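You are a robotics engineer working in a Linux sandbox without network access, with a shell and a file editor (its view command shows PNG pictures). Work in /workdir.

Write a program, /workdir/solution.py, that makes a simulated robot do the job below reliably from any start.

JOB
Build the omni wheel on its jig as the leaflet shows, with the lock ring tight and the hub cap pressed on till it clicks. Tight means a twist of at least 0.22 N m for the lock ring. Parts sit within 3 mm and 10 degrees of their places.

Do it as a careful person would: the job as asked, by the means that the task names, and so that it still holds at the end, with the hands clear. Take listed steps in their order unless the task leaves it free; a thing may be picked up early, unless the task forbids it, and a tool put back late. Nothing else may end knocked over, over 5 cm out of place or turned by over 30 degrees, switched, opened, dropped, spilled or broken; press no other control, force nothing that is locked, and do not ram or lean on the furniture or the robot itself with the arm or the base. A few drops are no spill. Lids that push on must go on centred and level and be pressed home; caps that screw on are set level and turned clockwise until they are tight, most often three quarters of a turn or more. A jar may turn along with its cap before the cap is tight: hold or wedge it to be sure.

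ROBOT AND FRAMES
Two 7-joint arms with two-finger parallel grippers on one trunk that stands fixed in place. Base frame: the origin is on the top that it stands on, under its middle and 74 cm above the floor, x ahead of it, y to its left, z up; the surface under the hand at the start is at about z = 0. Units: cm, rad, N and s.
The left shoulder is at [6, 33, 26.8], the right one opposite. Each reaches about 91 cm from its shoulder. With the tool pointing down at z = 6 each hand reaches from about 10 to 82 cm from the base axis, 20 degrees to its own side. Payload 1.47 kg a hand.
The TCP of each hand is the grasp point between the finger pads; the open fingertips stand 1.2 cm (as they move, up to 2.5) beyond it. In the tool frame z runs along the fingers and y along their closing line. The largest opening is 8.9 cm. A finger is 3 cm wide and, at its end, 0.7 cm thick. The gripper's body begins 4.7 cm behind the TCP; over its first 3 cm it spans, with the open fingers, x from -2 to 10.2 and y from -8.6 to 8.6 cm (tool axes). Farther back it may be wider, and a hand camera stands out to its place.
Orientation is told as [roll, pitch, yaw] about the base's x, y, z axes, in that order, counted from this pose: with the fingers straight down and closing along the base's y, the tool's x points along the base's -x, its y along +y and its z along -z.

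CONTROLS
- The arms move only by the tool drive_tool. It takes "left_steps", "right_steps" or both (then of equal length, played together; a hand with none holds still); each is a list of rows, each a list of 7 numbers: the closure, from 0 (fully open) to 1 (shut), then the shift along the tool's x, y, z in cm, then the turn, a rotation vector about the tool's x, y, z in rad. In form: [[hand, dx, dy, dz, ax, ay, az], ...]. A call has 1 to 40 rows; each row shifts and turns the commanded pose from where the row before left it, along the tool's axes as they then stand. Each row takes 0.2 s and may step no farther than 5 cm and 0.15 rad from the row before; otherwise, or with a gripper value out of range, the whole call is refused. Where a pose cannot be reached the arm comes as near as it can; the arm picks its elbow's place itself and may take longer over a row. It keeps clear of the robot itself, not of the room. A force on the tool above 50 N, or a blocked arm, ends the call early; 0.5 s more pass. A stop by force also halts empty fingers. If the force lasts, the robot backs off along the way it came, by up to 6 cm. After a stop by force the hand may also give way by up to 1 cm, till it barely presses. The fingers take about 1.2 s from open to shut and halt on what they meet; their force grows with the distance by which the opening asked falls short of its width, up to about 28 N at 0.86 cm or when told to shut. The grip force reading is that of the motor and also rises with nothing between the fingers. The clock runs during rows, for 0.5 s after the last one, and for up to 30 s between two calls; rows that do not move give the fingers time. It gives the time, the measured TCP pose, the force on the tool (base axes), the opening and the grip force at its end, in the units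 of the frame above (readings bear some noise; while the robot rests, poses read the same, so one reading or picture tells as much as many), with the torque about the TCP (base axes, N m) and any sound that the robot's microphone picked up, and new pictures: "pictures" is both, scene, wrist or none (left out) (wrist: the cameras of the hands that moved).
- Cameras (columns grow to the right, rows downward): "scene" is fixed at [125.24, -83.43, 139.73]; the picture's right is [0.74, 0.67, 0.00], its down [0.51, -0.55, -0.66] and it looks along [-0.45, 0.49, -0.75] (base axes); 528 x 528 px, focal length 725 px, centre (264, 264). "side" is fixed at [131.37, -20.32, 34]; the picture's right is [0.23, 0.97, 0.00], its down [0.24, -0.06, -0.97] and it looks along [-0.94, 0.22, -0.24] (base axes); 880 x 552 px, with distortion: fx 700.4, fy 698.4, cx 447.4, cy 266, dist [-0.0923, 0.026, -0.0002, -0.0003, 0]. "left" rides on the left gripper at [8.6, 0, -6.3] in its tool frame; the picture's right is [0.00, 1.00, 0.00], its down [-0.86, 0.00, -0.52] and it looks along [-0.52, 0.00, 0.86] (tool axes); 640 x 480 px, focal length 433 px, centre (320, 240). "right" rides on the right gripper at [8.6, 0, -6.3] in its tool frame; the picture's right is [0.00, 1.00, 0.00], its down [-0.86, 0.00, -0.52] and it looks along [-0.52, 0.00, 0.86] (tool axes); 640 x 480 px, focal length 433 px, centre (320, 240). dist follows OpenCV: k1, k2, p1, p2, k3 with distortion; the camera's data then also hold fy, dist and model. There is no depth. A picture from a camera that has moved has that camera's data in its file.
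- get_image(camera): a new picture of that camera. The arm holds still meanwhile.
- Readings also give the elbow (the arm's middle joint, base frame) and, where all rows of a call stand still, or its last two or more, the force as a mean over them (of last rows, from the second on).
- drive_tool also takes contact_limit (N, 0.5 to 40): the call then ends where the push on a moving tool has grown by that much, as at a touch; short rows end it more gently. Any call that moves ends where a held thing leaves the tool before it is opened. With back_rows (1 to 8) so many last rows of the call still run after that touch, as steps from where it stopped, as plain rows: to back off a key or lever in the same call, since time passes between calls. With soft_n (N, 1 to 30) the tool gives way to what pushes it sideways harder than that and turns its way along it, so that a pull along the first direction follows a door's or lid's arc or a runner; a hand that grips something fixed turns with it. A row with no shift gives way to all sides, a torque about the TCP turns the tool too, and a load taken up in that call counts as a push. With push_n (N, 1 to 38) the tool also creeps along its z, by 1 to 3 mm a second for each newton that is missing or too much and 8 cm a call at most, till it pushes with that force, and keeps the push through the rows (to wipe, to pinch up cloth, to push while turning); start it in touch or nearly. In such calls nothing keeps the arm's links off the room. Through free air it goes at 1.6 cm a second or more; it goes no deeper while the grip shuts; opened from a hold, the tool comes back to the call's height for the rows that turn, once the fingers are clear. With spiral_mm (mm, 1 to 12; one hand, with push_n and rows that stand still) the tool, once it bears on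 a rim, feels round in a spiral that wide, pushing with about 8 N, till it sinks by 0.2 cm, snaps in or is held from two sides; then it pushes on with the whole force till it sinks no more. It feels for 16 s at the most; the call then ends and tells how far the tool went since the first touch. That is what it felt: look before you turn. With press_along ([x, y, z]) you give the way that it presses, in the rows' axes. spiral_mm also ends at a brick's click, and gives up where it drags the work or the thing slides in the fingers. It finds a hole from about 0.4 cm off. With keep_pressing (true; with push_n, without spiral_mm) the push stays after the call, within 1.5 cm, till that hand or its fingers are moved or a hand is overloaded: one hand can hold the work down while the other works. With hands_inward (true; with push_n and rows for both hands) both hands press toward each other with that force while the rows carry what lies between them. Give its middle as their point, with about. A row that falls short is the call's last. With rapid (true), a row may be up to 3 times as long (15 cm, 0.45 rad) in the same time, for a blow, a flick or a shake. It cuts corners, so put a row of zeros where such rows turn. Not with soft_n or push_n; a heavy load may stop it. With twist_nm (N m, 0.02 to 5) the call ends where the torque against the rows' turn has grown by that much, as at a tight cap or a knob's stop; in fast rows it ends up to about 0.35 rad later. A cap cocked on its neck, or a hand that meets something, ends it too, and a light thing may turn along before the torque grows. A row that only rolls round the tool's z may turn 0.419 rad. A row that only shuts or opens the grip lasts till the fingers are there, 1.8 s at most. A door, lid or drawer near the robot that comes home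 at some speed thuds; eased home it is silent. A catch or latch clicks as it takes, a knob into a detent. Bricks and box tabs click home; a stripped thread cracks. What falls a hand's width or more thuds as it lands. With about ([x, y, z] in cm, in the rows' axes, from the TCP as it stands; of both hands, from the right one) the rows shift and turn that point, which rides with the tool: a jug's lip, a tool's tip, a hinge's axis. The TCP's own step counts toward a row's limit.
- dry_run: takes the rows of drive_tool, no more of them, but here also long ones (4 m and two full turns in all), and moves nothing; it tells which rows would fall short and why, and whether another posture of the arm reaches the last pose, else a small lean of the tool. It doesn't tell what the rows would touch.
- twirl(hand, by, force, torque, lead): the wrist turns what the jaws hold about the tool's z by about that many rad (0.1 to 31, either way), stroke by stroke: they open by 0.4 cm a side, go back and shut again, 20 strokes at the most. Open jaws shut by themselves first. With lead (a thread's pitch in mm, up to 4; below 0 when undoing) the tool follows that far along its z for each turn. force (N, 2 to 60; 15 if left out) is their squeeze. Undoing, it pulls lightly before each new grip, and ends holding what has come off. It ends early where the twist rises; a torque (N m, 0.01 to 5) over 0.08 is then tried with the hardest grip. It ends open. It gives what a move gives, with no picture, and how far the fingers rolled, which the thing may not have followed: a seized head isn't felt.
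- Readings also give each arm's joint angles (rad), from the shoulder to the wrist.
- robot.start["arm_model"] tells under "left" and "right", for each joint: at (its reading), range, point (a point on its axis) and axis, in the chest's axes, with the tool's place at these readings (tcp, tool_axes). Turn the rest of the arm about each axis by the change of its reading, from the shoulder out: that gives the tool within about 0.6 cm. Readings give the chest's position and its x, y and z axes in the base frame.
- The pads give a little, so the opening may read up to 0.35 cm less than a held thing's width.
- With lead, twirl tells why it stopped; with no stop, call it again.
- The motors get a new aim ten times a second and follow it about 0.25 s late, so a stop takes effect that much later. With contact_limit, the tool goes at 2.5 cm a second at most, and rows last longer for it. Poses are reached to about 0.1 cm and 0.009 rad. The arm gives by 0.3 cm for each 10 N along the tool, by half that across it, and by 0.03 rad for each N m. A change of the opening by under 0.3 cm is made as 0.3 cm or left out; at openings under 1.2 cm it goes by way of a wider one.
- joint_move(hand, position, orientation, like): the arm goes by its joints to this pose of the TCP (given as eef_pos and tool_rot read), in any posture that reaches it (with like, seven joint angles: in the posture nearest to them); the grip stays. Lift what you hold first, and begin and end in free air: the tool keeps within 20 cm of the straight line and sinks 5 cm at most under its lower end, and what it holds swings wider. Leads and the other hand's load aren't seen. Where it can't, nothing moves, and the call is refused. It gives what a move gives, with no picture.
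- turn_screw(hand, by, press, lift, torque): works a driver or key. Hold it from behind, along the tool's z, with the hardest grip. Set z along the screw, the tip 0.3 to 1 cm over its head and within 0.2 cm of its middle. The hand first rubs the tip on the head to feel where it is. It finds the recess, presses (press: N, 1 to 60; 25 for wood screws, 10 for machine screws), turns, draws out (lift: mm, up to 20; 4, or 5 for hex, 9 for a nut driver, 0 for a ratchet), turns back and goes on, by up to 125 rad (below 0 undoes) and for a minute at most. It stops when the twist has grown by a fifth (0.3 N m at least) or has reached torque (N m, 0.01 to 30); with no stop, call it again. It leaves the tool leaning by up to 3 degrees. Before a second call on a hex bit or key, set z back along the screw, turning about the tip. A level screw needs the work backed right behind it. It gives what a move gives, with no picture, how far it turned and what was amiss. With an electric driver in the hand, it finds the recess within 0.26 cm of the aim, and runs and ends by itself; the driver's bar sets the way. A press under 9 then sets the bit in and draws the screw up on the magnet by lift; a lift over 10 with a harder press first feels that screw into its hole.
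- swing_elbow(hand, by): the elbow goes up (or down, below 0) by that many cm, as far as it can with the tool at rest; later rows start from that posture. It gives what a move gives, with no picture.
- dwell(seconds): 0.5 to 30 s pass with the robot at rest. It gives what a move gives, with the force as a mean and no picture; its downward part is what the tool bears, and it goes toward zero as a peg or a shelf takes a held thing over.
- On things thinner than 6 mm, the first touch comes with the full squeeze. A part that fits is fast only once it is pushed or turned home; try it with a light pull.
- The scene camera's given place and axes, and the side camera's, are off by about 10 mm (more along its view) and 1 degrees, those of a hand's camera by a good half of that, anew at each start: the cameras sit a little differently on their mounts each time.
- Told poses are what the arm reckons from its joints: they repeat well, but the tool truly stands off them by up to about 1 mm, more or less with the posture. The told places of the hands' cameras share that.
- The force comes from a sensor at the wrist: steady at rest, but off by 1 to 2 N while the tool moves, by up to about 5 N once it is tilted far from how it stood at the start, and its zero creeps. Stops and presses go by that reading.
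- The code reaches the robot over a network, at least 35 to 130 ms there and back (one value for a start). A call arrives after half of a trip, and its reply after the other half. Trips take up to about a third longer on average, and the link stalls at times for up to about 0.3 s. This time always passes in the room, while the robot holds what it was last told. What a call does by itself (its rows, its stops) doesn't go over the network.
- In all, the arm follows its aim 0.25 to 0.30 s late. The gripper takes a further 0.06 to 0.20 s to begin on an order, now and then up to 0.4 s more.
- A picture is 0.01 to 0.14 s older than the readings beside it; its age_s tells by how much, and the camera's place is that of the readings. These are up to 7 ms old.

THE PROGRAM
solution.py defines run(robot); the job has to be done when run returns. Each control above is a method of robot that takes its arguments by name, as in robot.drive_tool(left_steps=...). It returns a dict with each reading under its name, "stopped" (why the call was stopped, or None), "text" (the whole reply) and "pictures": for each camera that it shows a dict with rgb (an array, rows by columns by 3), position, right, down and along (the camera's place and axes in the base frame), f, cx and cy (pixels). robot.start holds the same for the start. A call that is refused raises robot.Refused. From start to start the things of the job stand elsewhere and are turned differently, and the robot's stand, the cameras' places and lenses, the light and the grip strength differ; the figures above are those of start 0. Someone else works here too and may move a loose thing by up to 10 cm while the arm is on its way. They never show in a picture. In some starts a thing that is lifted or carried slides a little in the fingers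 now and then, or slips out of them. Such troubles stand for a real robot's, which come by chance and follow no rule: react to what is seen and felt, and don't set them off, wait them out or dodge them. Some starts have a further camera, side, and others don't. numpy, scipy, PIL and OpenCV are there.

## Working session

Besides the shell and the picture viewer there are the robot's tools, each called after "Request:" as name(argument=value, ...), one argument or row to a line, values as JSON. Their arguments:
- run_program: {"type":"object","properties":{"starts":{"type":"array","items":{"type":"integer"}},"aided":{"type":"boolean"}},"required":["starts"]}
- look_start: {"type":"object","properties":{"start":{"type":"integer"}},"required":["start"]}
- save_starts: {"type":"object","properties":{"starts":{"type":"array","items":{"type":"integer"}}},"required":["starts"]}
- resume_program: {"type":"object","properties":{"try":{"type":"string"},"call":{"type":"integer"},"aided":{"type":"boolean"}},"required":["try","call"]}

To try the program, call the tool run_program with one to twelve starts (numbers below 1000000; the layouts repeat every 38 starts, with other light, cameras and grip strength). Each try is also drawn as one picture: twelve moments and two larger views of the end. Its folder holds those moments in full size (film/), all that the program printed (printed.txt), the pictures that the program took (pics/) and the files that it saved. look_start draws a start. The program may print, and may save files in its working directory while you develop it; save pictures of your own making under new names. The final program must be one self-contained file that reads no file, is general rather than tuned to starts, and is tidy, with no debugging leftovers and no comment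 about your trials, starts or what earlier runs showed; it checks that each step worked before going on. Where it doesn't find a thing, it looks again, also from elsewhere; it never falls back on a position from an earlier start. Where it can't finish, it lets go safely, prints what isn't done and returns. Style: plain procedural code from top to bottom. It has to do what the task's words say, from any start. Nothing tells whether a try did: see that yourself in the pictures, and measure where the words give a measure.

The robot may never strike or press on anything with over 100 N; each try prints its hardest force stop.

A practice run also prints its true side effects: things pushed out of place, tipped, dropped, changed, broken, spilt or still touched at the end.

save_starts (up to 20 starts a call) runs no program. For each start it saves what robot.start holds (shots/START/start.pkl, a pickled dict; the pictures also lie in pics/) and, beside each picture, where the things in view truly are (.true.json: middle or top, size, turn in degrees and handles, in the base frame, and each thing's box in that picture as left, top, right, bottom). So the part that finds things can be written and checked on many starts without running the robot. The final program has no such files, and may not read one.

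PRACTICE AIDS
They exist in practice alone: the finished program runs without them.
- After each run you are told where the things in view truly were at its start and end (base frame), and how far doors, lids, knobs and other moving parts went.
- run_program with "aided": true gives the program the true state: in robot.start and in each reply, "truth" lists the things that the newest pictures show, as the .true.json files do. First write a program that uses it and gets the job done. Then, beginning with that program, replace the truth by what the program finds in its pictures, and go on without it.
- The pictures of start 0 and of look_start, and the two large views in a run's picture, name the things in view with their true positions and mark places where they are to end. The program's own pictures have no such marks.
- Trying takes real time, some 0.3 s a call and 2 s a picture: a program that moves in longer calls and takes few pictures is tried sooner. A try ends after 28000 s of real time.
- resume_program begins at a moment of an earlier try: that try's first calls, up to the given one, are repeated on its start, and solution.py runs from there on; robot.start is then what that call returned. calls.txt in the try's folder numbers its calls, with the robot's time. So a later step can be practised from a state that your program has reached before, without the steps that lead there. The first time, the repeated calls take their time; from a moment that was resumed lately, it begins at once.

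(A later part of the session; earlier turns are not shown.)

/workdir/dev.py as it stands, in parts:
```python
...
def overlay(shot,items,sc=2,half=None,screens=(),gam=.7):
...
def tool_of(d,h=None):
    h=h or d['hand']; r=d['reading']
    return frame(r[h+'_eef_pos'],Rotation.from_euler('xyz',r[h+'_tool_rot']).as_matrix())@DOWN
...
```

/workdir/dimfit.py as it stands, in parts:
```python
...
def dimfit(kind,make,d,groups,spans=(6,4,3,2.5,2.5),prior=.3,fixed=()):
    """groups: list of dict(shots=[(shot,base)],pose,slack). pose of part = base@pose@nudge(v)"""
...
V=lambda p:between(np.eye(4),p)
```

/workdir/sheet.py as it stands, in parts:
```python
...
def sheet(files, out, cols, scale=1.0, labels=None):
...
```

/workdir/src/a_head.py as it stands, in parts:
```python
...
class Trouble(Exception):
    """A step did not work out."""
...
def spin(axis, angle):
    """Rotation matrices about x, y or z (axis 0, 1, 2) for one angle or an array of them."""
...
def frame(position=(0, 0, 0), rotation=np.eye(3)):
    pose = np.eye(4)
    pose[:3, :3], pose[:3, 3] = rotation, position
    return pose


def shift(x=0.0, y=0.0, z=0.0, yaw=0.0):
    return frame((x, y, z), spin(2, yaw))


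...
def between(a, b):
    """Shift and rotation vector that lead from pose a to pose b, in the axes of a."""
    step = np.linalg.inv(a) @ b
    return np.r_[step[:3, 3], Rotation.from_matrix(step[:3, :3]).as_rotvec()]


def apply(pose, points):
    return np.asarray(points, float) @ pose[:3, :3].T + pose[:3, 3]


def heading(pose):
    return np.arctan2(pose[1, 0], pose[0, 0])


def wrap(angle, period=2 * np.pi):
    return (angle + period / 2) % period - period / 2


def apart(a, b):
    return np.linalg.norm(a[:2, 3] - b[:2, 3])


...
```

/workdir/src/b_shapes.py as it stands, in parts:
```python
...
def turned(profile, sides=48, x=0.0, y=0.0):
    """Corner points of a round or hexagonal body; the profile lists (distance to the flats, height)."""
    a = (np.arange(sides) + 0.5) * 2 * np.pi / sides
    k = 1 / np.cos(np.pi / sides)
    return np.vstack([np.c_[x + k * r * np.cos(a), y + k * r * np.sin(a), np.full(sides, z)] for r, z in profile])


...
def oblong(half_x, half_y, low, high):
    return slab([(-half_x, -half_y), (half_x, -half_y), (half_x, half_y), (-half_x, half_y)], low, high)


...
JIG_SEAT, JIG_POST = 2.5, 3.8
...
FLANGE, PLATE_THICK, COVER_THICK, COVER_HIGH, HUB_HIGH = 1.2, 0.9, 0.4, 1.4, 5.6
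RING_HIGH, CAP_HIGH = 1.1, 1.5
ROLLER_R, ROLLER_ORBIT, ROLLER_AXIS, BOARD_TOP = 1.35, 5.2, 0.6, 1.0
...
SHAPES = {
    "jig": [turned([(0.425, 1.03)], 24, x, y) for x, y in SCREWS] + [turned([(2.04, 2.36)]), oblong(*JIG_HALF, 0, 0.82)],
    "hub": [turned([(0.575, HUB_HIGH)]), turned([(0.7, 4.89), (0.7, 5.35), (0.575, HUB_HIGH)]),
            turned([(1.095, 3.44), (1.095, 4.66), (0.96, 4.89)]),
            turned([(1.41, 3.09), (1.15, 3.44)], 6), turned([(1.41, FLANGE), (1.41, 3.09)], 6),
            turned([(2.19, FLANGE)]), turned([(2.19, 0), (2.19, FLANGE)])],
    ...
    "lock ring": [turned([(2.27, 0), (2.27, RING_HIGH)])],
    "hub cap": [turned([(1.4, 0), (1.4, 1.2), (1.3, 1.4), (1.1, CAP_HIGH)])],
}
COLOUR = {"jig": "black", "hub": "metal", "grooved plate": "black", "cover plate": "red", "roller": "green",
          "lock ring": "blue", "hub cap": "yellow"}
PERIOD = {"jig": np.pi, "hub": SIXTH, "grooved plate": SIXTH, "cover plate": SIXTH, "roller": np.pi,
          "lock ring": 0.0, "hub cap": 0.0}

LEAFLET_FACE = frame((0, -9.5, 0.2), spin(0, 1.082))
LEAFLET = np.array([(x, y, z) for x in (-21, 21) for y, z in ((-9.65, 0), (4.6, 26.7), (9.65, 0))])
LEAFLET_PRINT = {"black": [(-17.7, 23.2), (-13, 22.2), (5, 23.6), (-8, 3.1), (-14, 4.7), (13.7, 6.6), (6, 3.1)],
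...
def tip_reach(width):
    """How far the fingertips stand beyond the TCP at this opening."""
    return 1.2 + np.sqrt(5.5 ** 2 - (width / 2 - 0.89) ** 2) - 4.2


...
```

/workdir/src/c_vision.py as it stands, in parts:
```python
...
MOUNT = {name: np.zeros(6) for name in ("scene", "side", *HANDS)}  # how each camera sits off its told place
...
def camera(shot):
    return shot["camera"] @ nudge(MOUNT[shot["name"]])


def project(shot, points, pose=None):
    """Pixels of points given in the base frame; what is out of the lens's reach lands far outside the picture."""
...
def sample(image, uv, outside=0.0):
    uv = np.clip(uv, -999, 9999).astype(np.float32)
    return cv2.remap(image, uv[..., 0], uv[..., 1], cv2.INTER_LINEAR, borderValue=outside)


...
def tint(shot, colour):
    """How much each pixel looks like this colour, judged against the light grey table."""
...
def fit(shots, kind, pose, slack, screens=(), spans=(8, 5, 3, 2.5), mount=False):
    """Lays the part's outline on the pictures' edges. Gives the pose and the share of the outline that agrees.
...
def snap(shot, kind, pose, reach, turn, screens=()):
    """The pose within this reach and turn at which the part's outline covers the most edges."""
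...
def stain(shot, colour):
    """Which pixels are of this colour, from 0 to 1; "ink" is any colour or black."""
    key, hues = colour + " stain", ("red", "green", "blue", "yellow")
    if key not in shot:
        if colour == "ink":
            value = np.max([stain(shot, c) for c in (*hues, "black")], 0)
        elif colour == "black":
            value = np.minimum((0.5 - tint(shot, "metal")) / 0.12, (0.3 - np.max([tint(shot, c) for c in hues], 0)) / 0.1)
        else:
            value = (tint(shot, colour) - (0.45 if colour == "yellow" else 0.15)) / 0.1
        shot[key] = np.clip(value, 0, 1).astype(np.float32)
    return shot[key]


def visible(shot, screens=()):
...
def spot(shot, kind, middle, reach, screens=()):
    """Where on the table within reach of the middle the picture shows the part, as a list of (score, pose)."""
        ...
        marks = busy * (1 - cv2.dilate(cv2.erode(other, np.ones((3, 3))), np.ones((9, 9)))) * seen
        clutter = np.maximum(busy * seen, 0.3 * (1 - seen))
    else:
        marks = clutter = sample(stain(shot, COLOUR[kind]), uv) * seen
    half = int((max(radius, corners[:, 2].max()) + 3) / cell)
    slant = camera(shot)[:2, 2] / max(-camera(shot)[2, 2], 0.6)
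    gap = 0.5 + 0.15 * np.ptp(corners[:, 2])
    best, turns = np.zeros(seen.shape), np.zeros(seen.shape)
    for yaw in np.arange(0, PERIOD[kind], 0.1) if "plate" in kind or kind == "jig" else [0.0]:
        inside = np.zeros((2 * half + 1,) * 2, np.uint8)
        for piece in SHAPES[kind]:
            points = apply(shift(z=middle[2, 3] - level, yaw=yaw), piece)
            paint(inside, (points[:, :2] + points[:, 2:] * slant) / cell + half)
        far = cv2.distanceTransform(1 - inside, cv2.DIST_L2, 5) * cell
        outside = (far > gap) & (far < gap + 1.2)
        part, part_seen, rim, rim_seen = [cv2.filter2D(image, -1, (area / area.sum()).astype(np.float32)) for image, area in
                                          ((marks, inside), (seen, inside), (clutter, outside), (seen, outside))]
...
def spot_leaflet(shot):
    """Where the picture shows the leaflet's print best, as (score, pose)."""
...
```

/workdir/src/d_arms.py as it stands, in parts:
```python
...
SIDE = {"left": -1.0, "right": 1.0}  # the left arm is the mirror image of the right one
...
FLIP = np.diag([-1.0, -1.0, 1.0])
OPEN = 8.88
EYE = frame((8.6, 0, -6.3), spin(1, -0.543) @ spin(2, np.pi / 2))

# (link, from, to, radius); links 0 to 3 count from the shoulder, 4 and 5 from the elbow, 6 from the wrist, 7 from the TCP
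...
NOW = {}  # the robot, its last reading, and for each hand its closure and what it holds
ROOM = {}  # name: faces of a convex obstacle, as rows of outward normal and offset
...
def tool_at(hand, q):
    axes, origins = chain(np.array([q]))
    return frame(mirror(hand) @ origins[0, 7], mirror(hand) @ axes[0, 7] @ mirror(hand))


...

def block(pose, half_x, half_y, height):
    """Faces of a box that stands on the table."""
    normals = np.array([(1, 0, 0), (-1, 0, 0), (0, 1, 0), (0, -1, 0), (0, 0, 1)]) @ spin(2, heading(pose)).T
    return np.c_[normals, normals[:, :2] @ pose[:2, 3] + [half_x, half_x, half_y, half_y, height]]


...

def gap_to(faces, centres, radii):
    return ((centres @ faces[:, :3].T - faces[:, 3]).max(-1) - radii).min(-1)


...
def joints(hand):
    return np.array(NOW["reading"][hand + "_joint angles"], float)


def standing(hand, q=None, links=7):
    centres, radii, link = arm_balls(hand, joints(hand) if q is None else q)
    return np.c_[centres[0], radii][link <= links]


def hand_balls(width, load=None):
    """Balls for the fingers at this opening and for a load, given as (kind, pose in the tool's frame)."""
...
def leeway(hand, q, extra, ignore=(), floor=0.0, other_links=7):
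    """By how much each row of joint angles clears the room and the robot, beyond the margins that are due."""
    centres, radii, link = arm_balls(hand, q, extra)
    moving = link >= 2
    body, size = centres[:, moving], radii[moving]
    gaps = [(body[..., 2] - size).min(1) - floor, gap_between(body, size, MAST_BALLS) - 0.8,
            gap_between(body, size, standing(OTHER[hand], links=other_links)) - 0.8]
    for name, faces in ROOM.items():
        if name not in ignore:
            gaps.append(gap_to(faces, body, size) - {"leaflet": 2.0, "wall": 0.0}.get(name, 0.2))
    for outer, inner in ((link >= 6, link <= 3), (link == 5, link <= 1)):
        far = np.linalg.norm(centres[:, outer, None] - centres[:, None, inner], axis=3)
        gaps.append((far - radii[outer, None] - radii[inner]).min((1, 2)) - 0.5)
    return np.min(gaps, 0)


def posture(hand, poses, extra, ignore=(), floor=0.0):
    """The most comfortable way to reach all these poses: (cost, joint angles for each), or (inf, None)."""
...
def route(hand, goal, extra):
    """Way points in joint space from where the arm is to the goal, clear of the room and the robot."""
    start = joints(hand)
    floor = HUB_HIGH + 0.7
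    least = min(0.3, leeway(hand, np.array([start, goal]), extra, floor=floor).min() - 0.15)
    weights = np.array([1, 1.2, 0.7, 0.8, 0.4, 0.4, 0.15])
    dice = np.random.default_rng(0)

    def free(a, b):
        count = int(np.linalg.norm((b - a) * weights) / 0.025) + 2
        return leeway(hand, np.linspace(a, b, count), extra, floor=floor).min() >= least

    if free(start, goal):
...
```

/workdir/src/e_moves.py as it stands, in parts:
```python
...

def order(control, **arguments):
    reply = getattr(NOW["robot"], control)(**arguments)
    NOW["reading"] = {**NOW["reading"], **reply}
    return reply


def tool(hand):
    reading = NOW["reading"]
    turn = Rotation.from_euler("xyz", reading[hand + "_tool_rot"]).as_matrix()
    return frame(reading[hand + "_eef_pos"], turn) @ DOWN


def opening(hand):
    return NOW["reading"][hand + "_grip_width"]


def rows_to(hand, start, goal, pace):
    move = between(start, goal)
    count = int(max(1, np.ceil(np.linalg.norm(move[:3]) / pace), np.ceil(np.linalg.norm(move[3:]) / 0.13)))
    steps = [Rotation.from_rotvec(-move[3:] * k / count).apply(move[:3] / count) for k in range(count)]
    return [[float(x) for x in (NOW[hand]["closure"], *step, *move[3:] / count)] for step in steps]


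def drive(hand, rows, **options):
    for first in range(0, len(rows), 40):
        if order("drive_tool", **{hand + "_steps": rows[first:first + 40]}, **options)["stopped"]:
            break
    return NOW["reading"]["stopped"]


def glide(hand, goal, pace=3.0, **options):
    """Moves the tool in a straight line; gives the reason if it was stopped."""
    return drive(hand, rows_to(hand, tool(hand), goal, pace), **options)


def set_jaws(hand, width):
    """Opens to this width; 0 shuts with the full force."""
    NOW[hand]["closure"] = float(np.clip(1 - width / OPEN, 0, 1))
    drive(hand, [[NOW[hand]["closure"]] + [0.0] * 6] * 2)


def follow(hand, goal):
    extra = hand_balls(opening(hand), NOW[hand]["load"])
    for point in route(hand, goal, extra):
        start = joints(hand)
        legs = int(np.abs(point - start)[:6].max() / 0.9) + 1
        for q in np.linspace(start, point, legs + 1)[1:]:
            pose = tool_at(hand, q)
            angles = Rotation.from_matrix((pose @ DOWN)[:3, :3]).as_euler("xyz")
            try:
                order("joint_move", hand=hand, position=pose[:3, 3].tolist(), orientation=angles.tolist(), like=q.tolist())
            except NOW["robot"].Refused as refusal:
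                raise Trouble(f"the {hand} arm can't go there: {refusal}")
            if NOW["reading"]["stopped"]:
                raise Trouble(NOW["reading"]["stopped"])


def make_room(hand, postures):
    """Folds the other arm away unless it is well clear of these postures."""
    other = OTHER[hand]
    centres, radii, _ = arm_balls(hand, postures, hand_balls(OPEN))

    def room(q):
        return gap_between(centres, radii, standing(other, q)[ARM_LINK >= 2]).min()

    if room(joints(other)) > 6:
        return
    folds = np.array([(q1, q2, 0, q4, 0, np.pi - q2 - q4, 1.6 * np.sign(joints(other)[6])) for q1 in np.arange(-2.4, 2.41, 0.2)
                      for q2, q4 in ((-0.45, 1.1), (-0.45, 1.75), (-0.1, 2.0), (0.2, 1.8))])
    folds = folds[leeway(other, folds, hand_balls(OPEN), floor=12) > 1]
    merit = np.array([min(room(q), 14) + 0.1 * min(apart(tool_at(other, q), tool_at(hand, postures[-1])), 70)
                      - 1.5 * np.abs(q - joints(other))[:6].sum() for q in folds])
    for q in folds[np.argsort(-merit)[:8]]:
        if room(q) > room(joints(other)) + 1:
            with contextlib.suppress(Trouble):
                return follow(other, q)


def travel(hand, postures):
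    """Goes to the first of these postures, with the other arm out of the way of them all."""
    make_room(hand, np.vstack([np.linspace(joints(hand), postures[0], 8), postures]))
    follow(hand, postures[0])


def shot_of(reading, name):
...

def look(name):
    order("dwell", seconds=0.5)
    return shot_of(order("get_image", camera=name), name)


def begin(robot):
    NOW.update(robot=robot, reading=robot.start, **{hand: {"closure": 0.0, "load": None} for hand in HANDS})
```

```bash
cd /workdir && python - <<'E'
import re
# shapes
s=open('/workdir/src/b_shapes.py').read()
s=s.replace('''    "hub cap": [turned([(1.4, 0), (1.4, 1.2), (1.3, 1.4), (1.1, CAP_HIGH)])],
''','''    "hub cap": [turned([(1.4, 0), (1.4, 1.2), (1.3, 1.4), (1.1, CAP_HIGH)])],
    "board": [oblong(8.0, 7.8, 0, BOARD_TOP)],
''').replace('"hub cap": "yellow"}','"hub cap": "yellow", "board": "wood"}').replace('"hub cap": 0.0}','"hub cap": 0.0, "board": np.pi / 2}')
open('/workdir/src/b_shapes.py','w').write(s)
s=open('/workdir/src/c_vision.py').read()
s=s.replace('''        else:
            value = (tint(shot, colour) - (0.45''','''        elif colour == "wood":
            value = np.maximum(tint(shot, "yellow"), tint(shot, "green")) / 0.1 - 2
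        else:
            value = (tint(shot, colour) - (0.45''')
s=s.replace('''if "plate" in kind or kind == "jig" else [0.0]''','''if radius > 5 else [0.0]''')
open('/workdir/src/c_vision.py','w').write(s)

s=open('/workdir/src/d_arms.py').read()
i=s.index('def block'); j=s.index('def gap_to')
s=s[:i]+'''def prism(pose, points, grow=0.0):
    """Faces of the upright prism round these points of a thing."""
    points = apply(pose, points)
    normals = np.vstack([spin(2, heading(pose) + np.arange(12) * np.pi / 6)[:, :, 0], (0, 0, 1)])
    return np.c_[normals, (points @ normals.T).max(0) + grow * (1 - normals[:, 2])]


'''+s[j:]
s=s.replace('''    for name, faces in ROOM.items():
        if name not in ignore:
            gaps.append(gap_to(faces, body, size) - {"leaflet": 2.0, "wall": 0.0}.get(name, 0.2))
''','''    gaps += [gap_to(faces, body, size) for name, faces in ROOM.items() if name not in ignore]
''')
open('/workdir/src/d_arms.py','w').write(s)

s=open('/workdir/src/e_moves.py').read()
i=s.index('def order'); j=s.index('def tool(')
s=s[:i]+'''def order(control, **arguments):
    """Calls one of the robot's controls and keeps its readings; gives the reason if it was stopped."""
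    try:
        reply = getattr(NOW["robot"], control)(**arguments)
    except NOW["robot"].Refused as refusal:
        raise Trouble(f"{control} was refused: {refusal}")
    NOW["reading"] = {**NOW["reading"], **reply}
    NOW["heard"] += str(reply.get("heard", ""))
    if reply["stopped"] or control not in ("drive_tool", "joint_move", "get_image") or "push_n" in arguments:
        for hand in HANDS:
            NOW[hand]["aim"] = tool(hand)
    if "left the tool" in str(reply["stopped"]):
        raise Trouble("it slipped out of the fingers")
    return reply["stopped"]


'''+s[j:]
i=s.index('def drive'); j=s.index('def make_room')
s=s[:i]+'''def drive(hand, rows, **options):
    for first in range(0, len(rows), 40):
        if order("drive_tool", **{hand + "_steps": rows[first:first + 40]}, **options):
            break
    return NOW["reading"]["stopped"]


def glide(hand, *goals, pace=2.5, **options):
    """Moves the tool in straight lines through these poses; tells whether it met something on the way."""
    rows = [row for start, goal in zip((NOW[hand]["aim"], *goals), goals) for row in rows_to(hand, start, goal, pace)]
    NOW[hand]["aim"] = goals[-1]
    stopped = drive(hand, rows, **options)
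    if stopped and not options or not stopped and np.linalg.norm(between(tool(hand), goals[-1])[:3]) > 0.8:
        NOW[hand]["aim"] = tool(hand)
        raise Trouble(stopped or f"the {hand} hand fell short")
    return bool(stopped)


def rise(hand, height):
    glide(hand, shift(z=height) @ NOW[hand]["aim"])


def set_jaws(hand, width):
    NOW[hand]["closure"] = float(np.clip(1 - width / OPEN, 0, 1))
    drive(hand, [[NOW[hand]["closure"]] + [0.0] * 6] * 2)


def follow(hand, goal):
    for point in route(hand, goal, hand_balls(opening(hand), NOW[hand]["load"])):
        start = joints(hand)
        legs = int(np.abs(point - start)[:6].max() / 0.9) + 1
        for q in np.linspace(start, point, legs + 1)[1:]:
            pose = tool_at(hand, q)
            angles = Rotation.from_matrix((pose @ DOWN)[:3, :3]).as_euler("xyz")
            if order("joint_move", hand=hand, position=pose[:3, 3].tolist(), orientation=angles.tolist(), like=q.tolist()):
                raise Trouble(NOW["reading"]["stopped"])
            NOW[hand]["aim"] = pose


'''+s[j:]
s=s.replace('''    follow(hand, postures[0])
''','''    follow(hand, postures[0])
    NOW["busy"] = hand
''')
i=s.index('def look')
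s=s[:i]+'''def look(name):
    if name in HANDS:
        order("dwell", seconds=0.5)
    order("get_image", camera=name)
    return shot_of(NOW["reading"], name)


def view(hand, point, distance, yaws):
    """Points the hand's camera at a point, with the first of these turns of the tool that the arm can reach."""
    back = shift(*-apply(EYE, (0, 0, distance)))
    for tilt in (0.0, 0.3, -0.3, 0.6, -0.6):
        for yaw in yaws:
            pose = shift(*point, yaw) @ DOWN @ frame(rotation=spin(1, tilt)) @ back
            _, postures = posture(hand, [pose], hand_balls(opening(hand)), floor=FLIGHT + 1)
            if postures is not None:
                with contextlib.suppress(Trouble):
                    travel(hand, postures)
                    return look(hand)
    return None
'''
open('/workdir/src/e_moves.py','w').write(s)
s=open('/workdir/src/d_arms.py').read()
s=s.replace("    floor = HUB_HIGH + 0.7\n","").replace("extra, floor=floor)","extra, floor=FLIGHT)")
s=s.replace("OPEN = 8.88\n","OPEN = 8.88\nFLIGHT = HUB_HIGH + 0.7  # on their way, the arms and their loads stay above this height\n")
open('/workdir/src/d_arms.py','w').write(s)
E
cat > src/f_find.py <<'E'


# ---------------------------------------------------------------- finding things

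SEEN = {kind: [] for kind in SHAPES}  # where things not yet built in were last seen: (score, pose); over 1 if from close by
BUILT = {}  # name: (kind, pose) of the jig and of the parts on it
COMPASS = np.arange(12) * np.pi / 6


def pieces(kind, pose, swell=1.0):
    return [apply(pose, piece * swell) for piece in SHAPES[kind]]


def screens_for(kind):
    """What may be mistaken for a loose part of this kind."""
    alike = {"hub": ("jig",), "roller": ("roller",)}.get(kind, ())
    return [NOW["leaflet"]] + [piece for other, pose in BUILT.values() if other in alike for piece in pieces(other, pose, 1.1)]


def note(shot):
    """Brings what is known of the loose things up to date with a picture."""
    close = shot["name"] in HANDS
    eye, clear = camera(shot), visible(shot, [NOW["leaflet"]])
    middle, reach = (shift(*(eye[:2, 3] + 20 * eye[:2, 2])), 20 + eye[2, 3]) if close else (shift(35, 0), 70)

    def in_view(pose):
        corners = apply(pose, oblong(2, 2, 0, 2))
        return apart(pose, middle) < reach - 3 and sample(clear, project(shot, corners[None])).min() > 0.5

    for kind in SHAPES:
        if kind not in BUILT:
            level = shift(z=BOARD_TOP + ROLLER_R) if kind == "roller" else np.eye(4)
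            new = [(score + close, pose) for score, pose in spot(shot, kind, level @ middle, reach, screens_for(kind)) if score > 0.45]
            if close:
                SEEN[kind] = new + [old for old in SEEN[kind] if not in_view(old[1]) and all(apart(old[1], p) > 3 for _, p in new)]
            else:
                SEEN[kind] += [one for one in new if all(apart(one[1], pose) > 4 for _, pose in SEEN[kind])]


def furnish(wanted=None, place=None):
    """Enters what stands on the table as obstacles, except for the wanted part at its place."""
    for name in [name for name in ROOM if name[0] in ("loose", "built")]:
        del ROOM[name]
    for kind, sightings in SEEN.items():
        for i, (score, pose) in enumerate(sightings):
            if score > 1.65 and not (kind == wanted and (kind != "roller" or apart(pose, place) < 2.2)):
                ROOM["loose", kind, i] = prism(pose, np.vstack(SHAPES[kind]), -0.5 if kind == "roller" else 0.0)
    for name, (kind, pose) in BUILT.items():
        for i, piece in enumerate(SHAPES[kind][-2:] if kind == "jig" else [np.vstack(SHAPES[kind])]):
            ROOM["built", name, i] = prism(pose, piece, 0.2)


def obstacles(group):
    return [name for name in ROOM if name[0] == group]


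def fence(leaflet, doubt):
    """Enters the leaflet and the wall behind it as obstacles."""
    NOW["leaflet"] = apply(leaflet, LEAFLET * (1.02 + 0.02 * doubt))
    face = leaflet @ LEAFLET_FACE
    ROOM["leaflet"] = np.vstack([prism(leaflet, LEAFLET), np.r_[face[:3, 2], face[:3, 2] @ face[:3, 3]]]) + [0, 0, 0, doubt]
    back, arms = leaflet[:3, 1], NOW["arms at start"]
    ROOM["wall"] = -np.array([np.r_[back, max(back @ leaflet[:3, 3] + 13.5 - doubt, (arms[:, :3] @ back + arms[:, 3]).max() + 0.5)]])


def fixed_views():
    return [look(name) for name in NOW["robot"].start["pictures"] if name not in HANDS]


def turning_views():
    """Pictures all round from both hands, each raised and turned on the spot."""
    for hand in HANDS:
        with contextlib.suppress(Trouble):
            rise(hand, max(1.0, 36 - tool(hand)[2, 3]))
            for angle in np.sign(joints(hand)[6]) * np.array([2.5, 1.5, 0.5, -0.5, -1.5, -2.5]):
                glide(hand, tool(hand) @ shift(yaw=angle - joints(hand)[6]))
                yield look(hand)
    yield from fixed_views()


def find_leaflet(shots):
    """Fences the leaflet off if one of these pictures shows it; a picture from a hand counts for more."""
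    found = [(shot["name"] in HANDS, score, pose) for shot in shots for score, pose in [spot_leaflet(shot)] if score > 0.42]
    if found:
        close, _, pose = max(found, key=lambda item: 0.2 * item[0] + item[1])
        fence(pose, 1.5 if close else 4.0)
        return close, pose


def wider_views(middle):
    """Further and further looks for something that was not found: from the fixed cameras, then from all over the table."""
    yield
    for shot in fixed_views():
        note(shot)
    yield
    spots = [shift(x, y) for x in (8, 30, 52, 76) for y in (-66, -44, -22, 0, 22, 44, 66)]
    for place in [middle] + sorted(spots, key=lambda place: apart(place, middle)):
        if min(gap_to(ROOM[name], place[None, :3, 3], 0) for name in ("wall", "leaflet")) > 0:
            hand = "left" if place[1, 3] > 0 else "right"
            furnish()
            outward = np.arctan2(place[1, 3] + 33 * SIDE[hand], place[0, 3] - 6)
            shot = view(hand, place[:3, 3] * [1, 1, 0], 38, outward + np.array([0.7, -0.7, 1.4, -1.4, 2.2, -2.2, 3.1]))
            for shot in [shot] + fixed_views()[:1] if shot else []:
                note(shot)
            yield


def places(kind):
    """Places where a thing may be, the likeliest first, each at most three times."""
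    tried = []
    middle = next((pose for _, pose in SEEN[kind]), BUILT["jig"][1] if BUILT else shift(35, 0))
    for _ in wider_views(middle):
        for _ in range(12):
            merit = [score - 0.5 * sum(apart(pose, old) < 3 for old in tried) for score, pose in SEEN[kind]]
            if max(merit, default=0) < 0.45:
                break
            tried.append(SEEN[kind].pop(int(np.argmax(merit)))[1])
            yield tried[-1]


def freedom(kind, shift_by=0.0, lift_by=0.0, tilt_by=0.0, turn_by=0.0):
    """Slack for a fit, without the turns that the part's shape doesn't show."""
    return [shift_by, shift_by, lift_by, tilt_by * (kind != "roller"), tilt_by, turn_by * (PERIOD[kind] > 0)]


def locate(shot, kind, guess):
    """The exact pose of a loose part near the guess, or None."""
    screens = screens_for(kind)
    found = [(score - 0.02 * apart(pose, guess), pose) for score, pose in spot(shot, kind, guess, 13, screens) if score > 0.35]
    for _, pose in sorted(found, key=lambda item: -item[0])[:2]:
        pose = snap(shot, kind, pose, 1.0, 0.08 if "plate" in kind else PERIOD[kind] / 2, screens)
        pose, share = fit([shot], kind, pose, freedom(kind, 1.0, 1.0 * (kind == "roller"), 0.0, 0.2), screens)
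        if share > SURE[kind]:
            return pose


def calibrate(hand, jig):
    """Measures the jig from four sides, and with it how the hand's camera sits on its mount."""
    outward = np.arctan2(jig[1, 3] + 33 * SIDE[hand], jig[0, 3] - 6)
    shots = []
    for turn, ahead, aside, distance in ((0.8, 3, 5, 21), (2.3, -2, -5, 25), (-2.3, 3, -5, 20), (-0.8, -2, 5, 23)):
        yaw = outward + turn * -np.sign(joints(hand)[6] if not shots else shots[0]["roll"])
        shot = view(hand, apply(shift(*jig[:2, 3], 0, yaw), (ahead, aside, 0)), distance, yaw + np.array([0, 0.3, -0.3, 0.6, -0.6]))
        if shot:
            shot["roll"] = shots[0]["roll"] if shots else joints(hand)[6]
            shots.append(shot)
    if len(shots) >= 3:
        pose, share = fit(shots, "jig", jig, [1, 1, 0.02, 0.004, 0.004, 0.1], spans=(24, 18, 12, 8, 5, 3, 2.5), mount=True)
        if share > SURE["jig"]:
            for shot in shots:
                note(shot)
            NOW["ready"].append(hand)
            return shift(*pose[:3, 3], heading(pose))
    MOUNT[hand] = np.zeros(6)


def survey(robot):
    """Finds the leaflet and the jig, and makes the hands' cameras exact."""
    NOW.update(robot=robot, reading=robot.start, heard="", busy=None, ready=[])
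    for hand in HANDS:
        NOW[hand] = {"closure": 0.0, "load": None, "aim": tool(hand)}
        ROOM[hand] = prism(shift(6, -33 * SIDE[hand]), turned([(6.6, 1.3)]))
    NOW["arms at start"] = np.vstack([standing(hand) for hand in HANDS])
    shots = [shot_of(robot.start, name) for name in robot.start["pictures"]]
    leaflet = find_leaflet(shots) or next(filter(None, (find_leaflet([shot]) for shot in turning_views())), None)
    if not leaflet:
        raise Trouble("the leaflet is nowhere to be seen")
    for shot in sorted(shots, key=lambda shot: shot["name"] != "scene"):
        note(shot)
    for guess in places("jig"):
        hands = sorted(HANDS, key=lambda hand: abs(apart(guess, shift(6, -33 * SIDE[hand])) - 45))
        shot = view(hands[0], guess[:3, 3], 32, sorted(COMPASS, key=lambda yaw: abs(wrap(yaw - heading(tool(hands[0]) @ DOWN)))))
        found = spot(shot, "jig", guess, 12, [NOW["leaflet"]]) if shot else []
        jig = calibrate(hands[0], found[0][1]) if found and found[0][0] > 0.6 else None
        if jig is not None:
            break
    else:
        raise Trouble("the jig is nowhere to be seen")
    BUILT["jig"], SEEN["jig"] = ("jig", jig), []
    furnish()
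    face = leaflet[1] @ LEAFLET_FACE
    shot = view(hands[0], apply(face, (0, 3, 12)), 28, heading(face) + np.pi / 2 + np.array([0, 0.3, -0.3, 0.6, -0.6]))
    find_leaflet([shot] if shot else [])
    calibrate(hands[1], jig)
E
cat > src/g_job.py <<'E'


# ---------------------------------------------------------------- handling parts

# width in the fingers, opening round it, height of the fingertips over the part's origin, turn of the tool against the part
GRIP = {"hub": (2.8, 5.4, 1.6, np.pi / 6), "grooved plate": (6.8, 8.2, 0.15, np.pi / 2), "roller": (2.67, 4.0, -0.3, 0.0),
        "cover plate": (4.28, 6.0, 0.55, 0.0), "lock ring": (4.55, 6.2, 0.2, 0.0), "hub cap": (2.76, 4.5, 0.4, 0.0)}
PLATE_BY_RIM = (4.8, 6.2, 0.3, np.pi / 2)  # leaning fingers reach the rim round the plate's hole with their corners
# heights of the part's origin where it first meets the wheel and where it is home, and the part that it is aimed by
SEAT = {"hub": (JIG_POST, JIG_SEAT, "jig"), "grooved plate": (8.1, 3.7, "hub"), "roller": (5.3, 4.3, "grooved plate"),
        "cover plate": (8.1, 4.6, "grooved plate"), "lock ring": (8.1, 6.9, "cover plate"), "hub cap": (8.1, 8.0, "lock ring")}
RING_HOME, CAP_HOME, PITCH = 6.0, 7.4, 0.15
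ROLLER_DROP = 0.7  # the spokes keep the fingers from going lower
HOVER = 9.0


def grip_of(kind, tilt):
    return PLATE_BY_RIM if kind == "grooved plate" and tilt else GRIP[kind]


def holds(kind, tilt):
    """Poses of the tool, in the part's frame, that grip it with the fingers leaning by this much."""
    width, _, tips, first = grip_of(kind, tilt)
    corner = 1.5 * np.sign(tilt)
    lean = shift(x=-corner * max(0.3, 1 - abs(tilt) / 0.4)) @ frame(rotation=spin(1, tilt)) @ shift(x=corner, z=-tip_reach(width))
    step = SIXTH if kind == "cover plate" else PERIOD[kind] or np.pi / 6
    return [shift(z=tips, yaw=first + yaw) @ DOWN @ lean for yaw in np.arange(0, 2 * np.pi - 0.01, step)]


def seats(kind):
    """The poses at which the part may be let go on the wheel."""
    _, height, under = SEAT[kind]
    base = BUILT[under][1]
    if kind == "roller":
        return [bay(k) @ shift(z=ROLLER_DROP, yaw=turn) for k in range(6) if ("roller", k) not in BUILT for turn in (0, np.pi)]
    return [shift(*base[:2, 3], height, heading(base) + yaw) for yaw in np.arange(0, 2 * np.pi - 0.01, PERIOD[kind] or np.pi / 12)]


def bay(k):
    plate = BUILT["grooved plate"][1]
    return shift(*plate[:2, 3], SEAT["roller"][1], heading(plate) + k * SIXTH) @ shift(x=ROLLER_ORBIT, yaw=np.pi / 2)


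def way_down(hand, kind, hold, targets, top, ignore):
    """The easiest of these targets to bring a part down to from this height: (cost, postures, target)."""
    extra = hand_balls(GRIP[kind][0] + 1.0, (kind, np.linalg.inv(hold)))
    options = [(*posture(hand, [shift(z=z) @ target @ hold for z in np.linspace(top - target[2, 3], 0, 3)], extra, ignore, -0.5), target)
               for target in targets]
    return min(options, key=lambda option: option[0], default=(np.inf, None, None))


def way_to_seat(hand, kind, hold):
    top = SEAT[kind][0] + (6 if kind in ("hub", "roller") else 4)
    return way_down(hand, kind, hold, seats(kind), top, obstacles("built"))


def plan_grip(kind, pose, dice):
    """The best way to take the part: (hand, hold, tilt, postures, whether it can go straight on to the wheel)."""
    furnish(kind, pose)
    mounted = obstacles("built") if apart(pose, BUILT["jig"][1]) < 7 and pose[2, 3] > 2 else []
    best = (np.inf, None)
    for ignore in (mounted, mounted + obstacles("loose")):
        for tilt in (0.0, 0.1, -0.1, 0.2, -0.2, 0.3, -0.3, 0.4, -0.4, 0.5, -0.5, 0.6, -0.6, 0.75, -0.75):
            if best[0] < 8 * abs(tilt) or kind == "grooved plate" and 0 < abs(tilt) < 0.45:
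                continue
            for hand in NOW["ready"]:
                extra = hand_balls(grip_of(kind, tilt)[1])
                ways = [(*posture(hand, [shift(z=z) @ pose @ hold for z in (HOVER, HOVER / 2, 0)], extra, ignore, -0.6), hold)
                        for hold in holds(kind, tilt)]
                cost, postures, hold = min(ways, key=lambda way: way[0] + dice())
                if postures is not None:
                    onward = way_to_seat(hand, kind, hold)[0] if abs(tilt) <= DIRECT[kind] else np.inf
                    cost += 8 * abs(tilt) + min(onward, 9) + (hand != NOW["busy"])
                    best = min(best, (cost, (hand, hold, tilt, postures, np.isfinite(onward))), key=lambda option: option[0])
        if best[1]:
            return best[1]
    raise Trouble("no hand reaches it")


def take(kind, guess, dice):
    """Looks at the part, grips it and lifts it. Gives the hand and whether it can go straight on to the wheel."""
    hand, hold, tilt, postures, _ = plan_grip(kind, guess, dice)
    set_jaws(hand, grip_of(kind, tilt)[1])
    travel(hand, postures)
    first = look(hand)
    note(first)
    pose = locate(first, kind, guess)
    if pose is None:
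        raise Trouble("it is not where it seemed to be")
    hand, hold, tilt, postures, direct = plan_grip(kind, pose, dice)
    width, wide = grip_of(kind, tilt)[:2]
    set_jaws(hand, wide)
    travel(hand, postures)
    glide(hand, shift(z=4.5) @ pose @ hold)
    second = look(hand)
    screens = screens_for(kind)
    raised, _ = fit([first, second], kind, pose, freedom(kind, 1.0, 1.0, 0.0, 0.2), screens, (14, 9, 5, 3, 2.5))
    pose = raised if kind == "roller" or raised[2, 3] > 0.5 else pose
    pose, share = fit([second], kind, pose, freedom(kind, 1.0, 0.0, 0.0, 0.2), screens, (12, 8, 5, 3, 2.5))
    if share < SURE[kind]:
        raise Trouble("it has been moved")
    goal = pose @ hold
    glide(hand, shift(z=4.5) @ goal)
    if glide(hand, goal, contact_limit=5) and tool(hand)[2, 3] > goal[2, 3] + 0.3:
        raise Trouble("the fingers met something")
    set_jaws(hand, width - 1.3)
    shot = look(hand)
    pose, share = fit([shot], kind, pose, freedom(kind, 0.5, 0.0, 0.0, 0.1), screens, (12, 8, 5, 3, 2.5))
    if abs(opening(hand) - width) > 0.35 or share < SURE[kind]:
        raise Trouble("the grip is not right")
    SEEN[kind] = [(score, other) for score, other in SEEN[kind] if kind == "roller" and apart(other, pose) > 2.2]
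    NOW[hand]["load"] = (kind, np.linalg.inv(tool(hand)) @ pose)
    NOW[hand]["gripped"] = (NOW[hand]["load"][1], seen_in_hand(hand, shot))
    rise(hand, HOVER)
    return hand, direct


def seen_in_hand(hand, shot):
    kind, load = NOW[hand]["load"]
    pose, share = fit([shot], kind, tool(hand) @ load, freedom(kind, 0.5, 0.5, 0.2, 0.2), spans=(24, 16, 10, 6, 3, 2.5))
    if share < 0.8 * SURE[kind]:
        raise Trouble("it has shifted in the fingers")
    return np.linalg.inv(tool(hand)) @ pose


def check_load(hand, shot):
    """Corrects the load's pose if the picture shows that it has slid since it was gripped."""
    kind, (load, before) = NOW[hand]["load"][0], NOW[hand]["gripped"]
    now = seen_in_hand(hand, shot)
    sight = before[:3, 3] - EYE[:3, 3]
    slid = np.linalg.norm(np.cross(now[:3, 3] - before[:3, 3], sight)) / np.linalg.norm(sight)
    if slid > 0.06 or np.linalg.norm(between(before, now)[3:]) > 0.06:
        load = now @ np.linalg.inv(before) @ load
    NOW[hand]["load"] = (kind, load)
    return np.linalg.inv(load)


def let_go(hand, height=6.0):
    kind, load = NOW[hand]["load"]
    pose = tool(hand) @ load
    set_jaws(hand, opening(hand) + (0.75 if kind == "roller" else 1.1))
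    NOW[hand]["load"] = None
    rise(hand, height)
    return pose


def set_aside(hand):
    """Stands the held part on a free spot of the table from which a hand can bring it to the wheel."""
    kind, load = NOW[hand]["load"]
    hold, here, jig = np.linalg.inv(load), tool(hand) @ load, BUILT["jig"][1]
    furnish()
    room = 3.5 + np.linalg.norm(np.vstack(SHAPES[kind])[:, :2], axis=1).max()
    corners = np.array([NOW["origin"][:2], jig[:2, 3], (14, -33), (14, 33)])
    spots = np.random.default_rng(0).dirichlet([0.6, 1, 0.4, 0.4], 300) @ corners
    spots = np.c_[spots, np.full(len(spots), 0.5)]
    gaps = np.min([gap_to(faces, spots[:, None], 0) - 4 * (name in ("leaflet", *HANDS)) for name, faces in ROOM.items()], 0)
    spots = spots[(gaps > room) & (np.linalg.norm(spots, axis=1) > 12 + room)]
    for x, y, _ in spots[np.argsort(np.linalg.norm(spots - jig[:3, 3], axis=1) + 0.3 * np.linalg.norm(spots - here[:3, 3], axis=1))][:40]:
        rest = shift(x, y, ROLLER_R * (kind == "roller"))
        cost, postures, target = way_down(hand, kind, hold, [rest @ shift(yaw=yaw) for yaw in COMPASS], HOVER, ())
        if cost < 3 and any(way_down(other, kind, holds(kind, 0.0)[0], [target, target @ shift(yaw=np.pi)], HOVER, ())[0]
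                            + way_to_seat(other, kind, holds(kind, 0.0)[0])[0] < 6 for other in NOW["ready"]):
            break
    else:
        raise Trouble("there is no free spot for it")
    travel(hand, postures)
    hold = check_load(hand, look(hand))
    glide(hand, shift(z=3.8) @ target @ hold)
    glide(hand, shift(z=0.5) @ target @ hold, contact_limit=4) or glide(hand, shift(z=-0.4) @ target @ hold, pace=0.2, contact_limit=3)
    SEEN[kind].append((2.0, let_go(hand, HOVER)))


# ---------------------------------------------------------------- building

def remeasure(shot, name, extra=()):
    """Measures a part on the jig anew; what was put on after it, and the extra screens, hide some of it."""
    kind, pose = BUILT[name]
    above = list(BUILT)[list(BUILT).index(name) + 1:] + ["hub"] * (name not in ("jig", "hub"))
    screens = [piece for other in above for piece in pieces(*BUILT[other], 1.03)] + list(extra)
    found, share = fit([shot], kind, pose, freedom(kind, 0.3, 0.0, 0.0, 0.1), screens, (6, 4, 3, 2.5))
    if share > 0.7 * SURE[kind] and apart(found, pose) < 0.35:
        BUILT[name] = (kind, found)


def bring(hand):
    """Carries the held part to its seat and lowers it till it stands. Gives the seat."""
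    kind, load = NOW[hand]["load"]
    mouth, height, under = SEAT[kind]
    furnish()
    _, postures, seat = way_to_seat(hand, kind, np.linalg.inv(load))
    if postures is None:
        raise Trouble("the hand can't reach the seat")
    travel(hand, postures)
    for attempt in range(3):
        shot = look(hand)
        hold = check_load(hand, shot)
        remeasure(shot, under, pieces(kind, tool(hand) @ np.linalg.inv(hold), 1.05))
        seat = min(seats(kind), key=lambda other: np.linalg.norm(between(seat, other)))
        above = shift(z=mouth + 0.7 - seat[2, 3]) @ seat
        glide(hand, above @ hold)
        hold = check_load(hand, look(hand))
        glide(hand, above @ hold)
        if kind == "roller":
            glide(hand, seat @ hold, pace=0.3, contact_limit=4)
        else:
            glide(hand, shift(z=-0.4) @ seat @ hold, pace=0.25, contact_limit=4)
        if kind != "roller" and short_of(hand, height) > 0.45:
            down = tool(hand)[:3, :3].T @ [0, 0, -1]
            drive(hand, [[NOW[hand]["closure"]] + [0.0] * 6] * 4, push_n=6, spiral_mm=4, press_along=down.tolist())
        if short_of(hand, seat[2, 3]) < 0.45:
            return seat
        rise(hand, mouth + 4 - height - short_of(hand, height))
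    raise Trouble("it doesn't go on")


def short_of(hand, height):
    return (tool(hand) @ NOW[hand]["load"][1])[2, 3] - height


def inspect(hand, kind, seat):
    """Looks at a part that was just let go from two places; gives its pose if it sits at its seat."""
    shots = [look(hand)]
    glide(hand, shift(z=5) @ tool(hand))
    shots.append(look(hand))
    screens = [piece for name, part in BUILT.items() if name == "hub" or part[0] == kind for piece in pieces(*part)]
    pose, share = fit(shots, kind, seat, freedom(kind, 0.5, 0.5, 0.1, 0.1), screens, (10, 6, 4, 3, 2.5))
    off = between(seat, pose)
    if share > 0.7 * SURE[kind] and np.linalg.norm(off[:2]) < 0.3 and off[2] < 0.22 and np.linalg.norm(off[3:]) < 0.13:
        return shift(*pose[:2, 3], seat[2, 3], heading(pose))
    SEEN[kind].append((2.0, pose))
    raise Trouble("it doesn't sit right")


def screw_on(hand):
    """Turns the lock ring down, stroke by stroke, till it is tight."""
    width = opening(hand)
    turned_by = 0.0
    for _ in range(30):
        stroke = min(2.7 - joints(hand)[6], 4.8 * 2 * np.pi - turned_by)
        if stroke > 0.1:
            count = int(stroke / 0.4) + 1
            before = joints(hand)[6]
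            stopped = drive(hand, [[NOW[hand]["closure"], 0, 0, 0, 0, 0, stroke / count]] * count, push_n=4, twist_nm=0.2)
            turned_by += joints(hand)[6] - before
        if turned_by > 4.7 * 2 * np.pi:
            break
        set_jaws(hand, width + 1.2)
        count = int((joints(hand)[6] + 2.7) / 0.4)
        drive(hand, [[NOW[hand]["closure"], 0, 0, 0, 0, 0, -0.4]] * count)
        set_jaws(hand, width - 1.3)
    for _ in range(3):
        if order("twirl", hand=hand, by=12, force=20, torque=0.35, lead=1.5):
            return
    raise Trouble("it doesn't get tight")


def press_on(hand):
    NOW["heard"] = ""
    for force in (10, 16):
        down = tool(hand)[:3, :3].T @ [0, 0, -1]
        drive(hand, [[NOW[hand]["closure"]] + [0.0] * 6] * 8, push_n=force, press_along=down.tolist())
        if "snap" in NOW["heard"]:
            return


def recover():
    """Leaves both hands empty and above the things on the table."""
    for hand in HANDS:
        if NOW[hand]["load"] and "slipped" not in NOW and opening(hand) > OPEN * (1 - NOW[hand]["closure"]) + 0.6:
            with contextlib.suppress(Trouble):
                rise(hand, max(0.1, 10 - short_of(hand, 0)))
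                set_aside(hand)
        if NOW[hand]["load"]:
            kind, load = NOW[hand]["load"]
            SEEN[kind].append((2.0, shift(*(tool(hand) @ load)[:2, 3], ROLLER_R * (kind == "roller"))))
            NOW[hand]["load"] = None
            order("dwell", seconds=2)
        if tool(hand)[2, 3] < 11:
            with contextlib.suppress(Trouble):
                set_jaws(hand, min(OPEN, opening(hand) + 1))
                rise(hand, 13 - tool(hand)[2, 3])


def mount(kind):
    """Fetches a part of this kind and builds it in, trying again where a step fails."""
    dice = np.random.default_rng(len(BUILT))
    for attempt, guess in zip(range(14), places(kind)):
        try:
            NOW["origin"] = guess[:3, 3]
            hand, direct = take(kind, guess, lambda: dice.uniform(0, 0.3 * attempt))
            if not direct:
                set_aside(hand)
                continue
            seat = bring(hand)
            name = kind
            if kind == "roller":
                name = kind, min(range(6), key=lambda k: apart(bay(k), seat))
                seat = shift(z=-ROLLER_DROP) @ seat
            elif kind == "lock ring":
                screw_on(hand)
                seat = shift(*seat[:2, 3], RING_HOME)
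            elif kind == "hub cap":
                press_on(hand)
                seat = shift(*seat[:2, 3], CAP_HOME)
            let_go(hand, 4.5)
            BUILT[name] = (kind, inspect(hand, kind, seat))
            return
        except Trouble as trouble:
            print(f"{kind}: {trouble}")
            recover()
    raise Trouble(f"the {kind} could not be put on")


def run(robot):
    steps = ["hub", "grooved plate"] + ["roller"] * 6 + ["cover plate", "lock ring", "hub cap"]
    try:
        survey(robot)
        while steps:
            mount(steps[0])
            steps.pop(0)
        print("The wheel is built.")
    except Trouble as trouble:
        print(f"Stopped: {trouble}. Not done: {', '.join(steps)}.")
    recover()
E
python - <<'E'
s=open('/workdir/src/b_shapes.py').read()
s=s.replace('''
LEAFLET_FACE =''','''SURE = {"jig": 0.55, "hub": 0.4, "grooved plate": 0.45, "cover plate": 0.5, "roller": 0.55, "lock ring": 0.55,
        "hub cap": 0.4}  # the share of a part's outline that has to show for it to count as seen

LEAFLET_FACE =''',1)
open('/workdir/src/b_shapes.py','w').write(s)
s=open('/workdir/src/g_job.py').read()
s=s.replace('''HOVER = 9.0
''','''HOVER = 9.0
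DIRECT = {"hub": 0.35, "grooved plate": 0.0, "roller": 0.45, "cover plate": 0.25, "lock ring": 0.0, "hub cap": 0.25}  # greatest lean for building
''')
open('/workdir/src/g_job.py','w').write(s)
E
ls runs/015*/ runs/016*/ | head -50; cat runs/015*/printed.txt | cut -c1-170 | head -40
```

```text
runs/015_start0/:
calls.txt
film
film.png
pics
printed.txt
s001.pkl
s002.pkl
s003.pkl
s004.pkl
s005.pkl
s006.pkl
s007.pkl
s008.pkl
s009.pkl
s010.pkl
solution.py

runs/016_start0/:
calls.txt
film
film.png
pics
printed.txt
s001.pkl
s002.pkl
s003.pkl
s004.pkl
s005.pkl
s006.pkl
s007.pkl
s008.pkl
solution.py
  [2 twirl t=371.6] fingers rolled: 9.442 | strokes: 5 | stopped: the twist at the wrist rose to the torque asked for
twirl call 2 t 371.6 [49.99   6.47   8.73  -0.001 -0.012  2.04 ] w 6.8 F [-0.2, 0.7, -0.2] T [-0.1, -0.04, -0.01] the twist at the wri
1.785
dict_keys(['stopped', 'text', 'taken', 'truth', 'pictures']) taken
    TRUTH lock ring [50.0, 6.5, 6.5] 56.0 0 [6.0, 7.1]
    TRUTH cover plate [50.0, 6.5, 5.3] -65.0 0 [4.6, 6.0]
    TRUTH wheel hub [50.0, 6.5, 5.3] 56.0 0 [2.5, 8.1]
    TRUTH hub cap [71.5, -20.3, 0.8] -43.0 0 [0.0, 1.5]
: [[1.0, 0.0, 0.0], [0.0, 1.0, 0.0], [0.0, 0.0, 1.0]]
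fingers rolled: 9.442
strokes: 5
stopped: the twist at the wrist rose to the torque asked for 93.46710991859436
   cost 0.1 [ 0.192  0.917 -0.     1.252  0.     0.972  1.762]
hub cap [ 71.5 -20.3   0.    0.    0.    0. ] [ 71.431 -20.372   0.      0.      0.      0.   ] 0.5757575757575758
[ 71.437 -20.371   0.      0.      0.      0.   ] 0.5421686746987951
at call 16 t 386.5 [ 71.49  -20.58    2.86    0.      0.005   1.569] w 4.48 F [-0.3, 0.4, -0.2] T [-0.06, -0.06, -0.01] None
grip call 19 t 389.3 [ 71.48  -20.55    2.86    0.001   0.007   1.576] w 2.76 F [-0.7, 0.5, -0.2] T [-0.08, -0.11, 0.0] None
    TRUTH hub cap [71.5, -20.3, 0.8] -43.0 0 [0.0, 1.5]
lift call 24 t 393.1 [ 71.39  -20.34   13.86   -0.002  -0.004   1.567] w 2.76 F [-0.4, 0.6, -0.3] T [-0.09, -0.06, 0.0] None
    TRUTH hub cap [71.4, -20.0, 11.7] -44.0 1 [11.0, 12.5]
in hand [ 0.002  0.332 -0.433 -0.03   0.001 -0.   ] 0.9850746268656716 [-0.191  0.028  2.859 -2.223  2.211  0.001]
   cost 0.1 [ 0.734  0.544 -0.005  1.674  0.     0.929  1.795]
over call 28 t 396.7 [50.12   6.31  11.52  -0.001  0.003  2.077] w 2.76 F [-0.5, 0.4, -0.2] T [-0.07, -0.09, -0.01] None
    TRUTH hub cap [50.0, 6.6, 9.4] -15.0 0 [8.6, 10.2]
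  [31 drive_tool t=399.3] stopped in row 5 (right hand): the force on the tool changed by as much as was asked; the commanded pose now lies on the row's line, as far alon
down call 31 t 399.3 [50.13   6.36  10.81  -0.002  0.007  2.077] w 2.76 F [-0.2, -0.3, -0.2] T [-0.09, -0.06, -0.01] stopped in row 5 (ri
    TRUTH hub cap [50.0, 6.6, 8.7] -15.0 0 [8.0, 9.5]
[50.009  6.518  7.96   0.    -0.001  0.501]
real 117.62181425094604
```

```bash
cd /workdir && cat > t13.py <<'E'
from dimfit import *
MOUNT['right']=np.array([-0.121,-0.013,-0.527,-0.008,-0.005,0.007])
S=[load('015',n) for n in range(1,11)]; S16=[load('016',n) for n in range(1,8)]
for s in S: print(s['n'],V(tool_of(s)@DOWN))
def make(d): return [turned([(d[0],0),(d[0],d[1]),(d[2],d[3]),(d[4],1.5)])]
I=np.eye(4)
d,P=dimfit('hub cap',make,[1.38,1.1,1.28,1.35,1.05],[dict(shots=[(s,I) for s in S[1:4]],pose=shift(71.44,-20.37,0),slack=[.5,.5,.01,0,0,0]),dict(shots=[(S16[6],I)],pose=shift(50,6.48,7.4),slack=[.5,.5,.01,0,0,0])],prior=.5)
print(V(P[0]),V(P[1]))
sheet([overlay(s,[('hub cap',P[0])],3,60) for s in S[1:3]]+[overlay(s,[('hub cap',P[0])],1.8,100) for s in S[3:5]]+[overlay(S16[6],[('hub cap',P[1])],3,60)],'/tmp/a.png',5)
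E
python t13.py
```

```text
1 [49.99   6.47   8.73  -0.001 -0.012  2.04 ]
2 [49.98   6.44  16.69  -0.001 -0.012  2.04 ]
3 [ 71.52  -20.19   13.06   -0.     -0.003   1.569]
4 [ 71.47  -20.27    7.98   -0.     -0.003   1.569]
5 [ 71.48  -20.55    2.85    0.      0.005   1.569]
6 [ 71.48  -20.55    2.86    0.001   0.007   1.576]
7 [ 71.39  -20.34   13.86   -0.002  -0.004   1.567]
8 [50.14   6.33  12.87   0.     0.005  2.077]
9 [50.11   6.3   11.49   0.     0.005  2.077]
10 [50.13   6.38  10.82  -0.002  0.007  2.077]
hub cap dims [1.386 1.002 1.089 1.555 1.05 ] med 0.224 in 0.85
[ 71.44  -20.387  -0.004   0.      0.     -0.   ] [50.012  6.311  7.403 -0.    -0.     0.   ]
```

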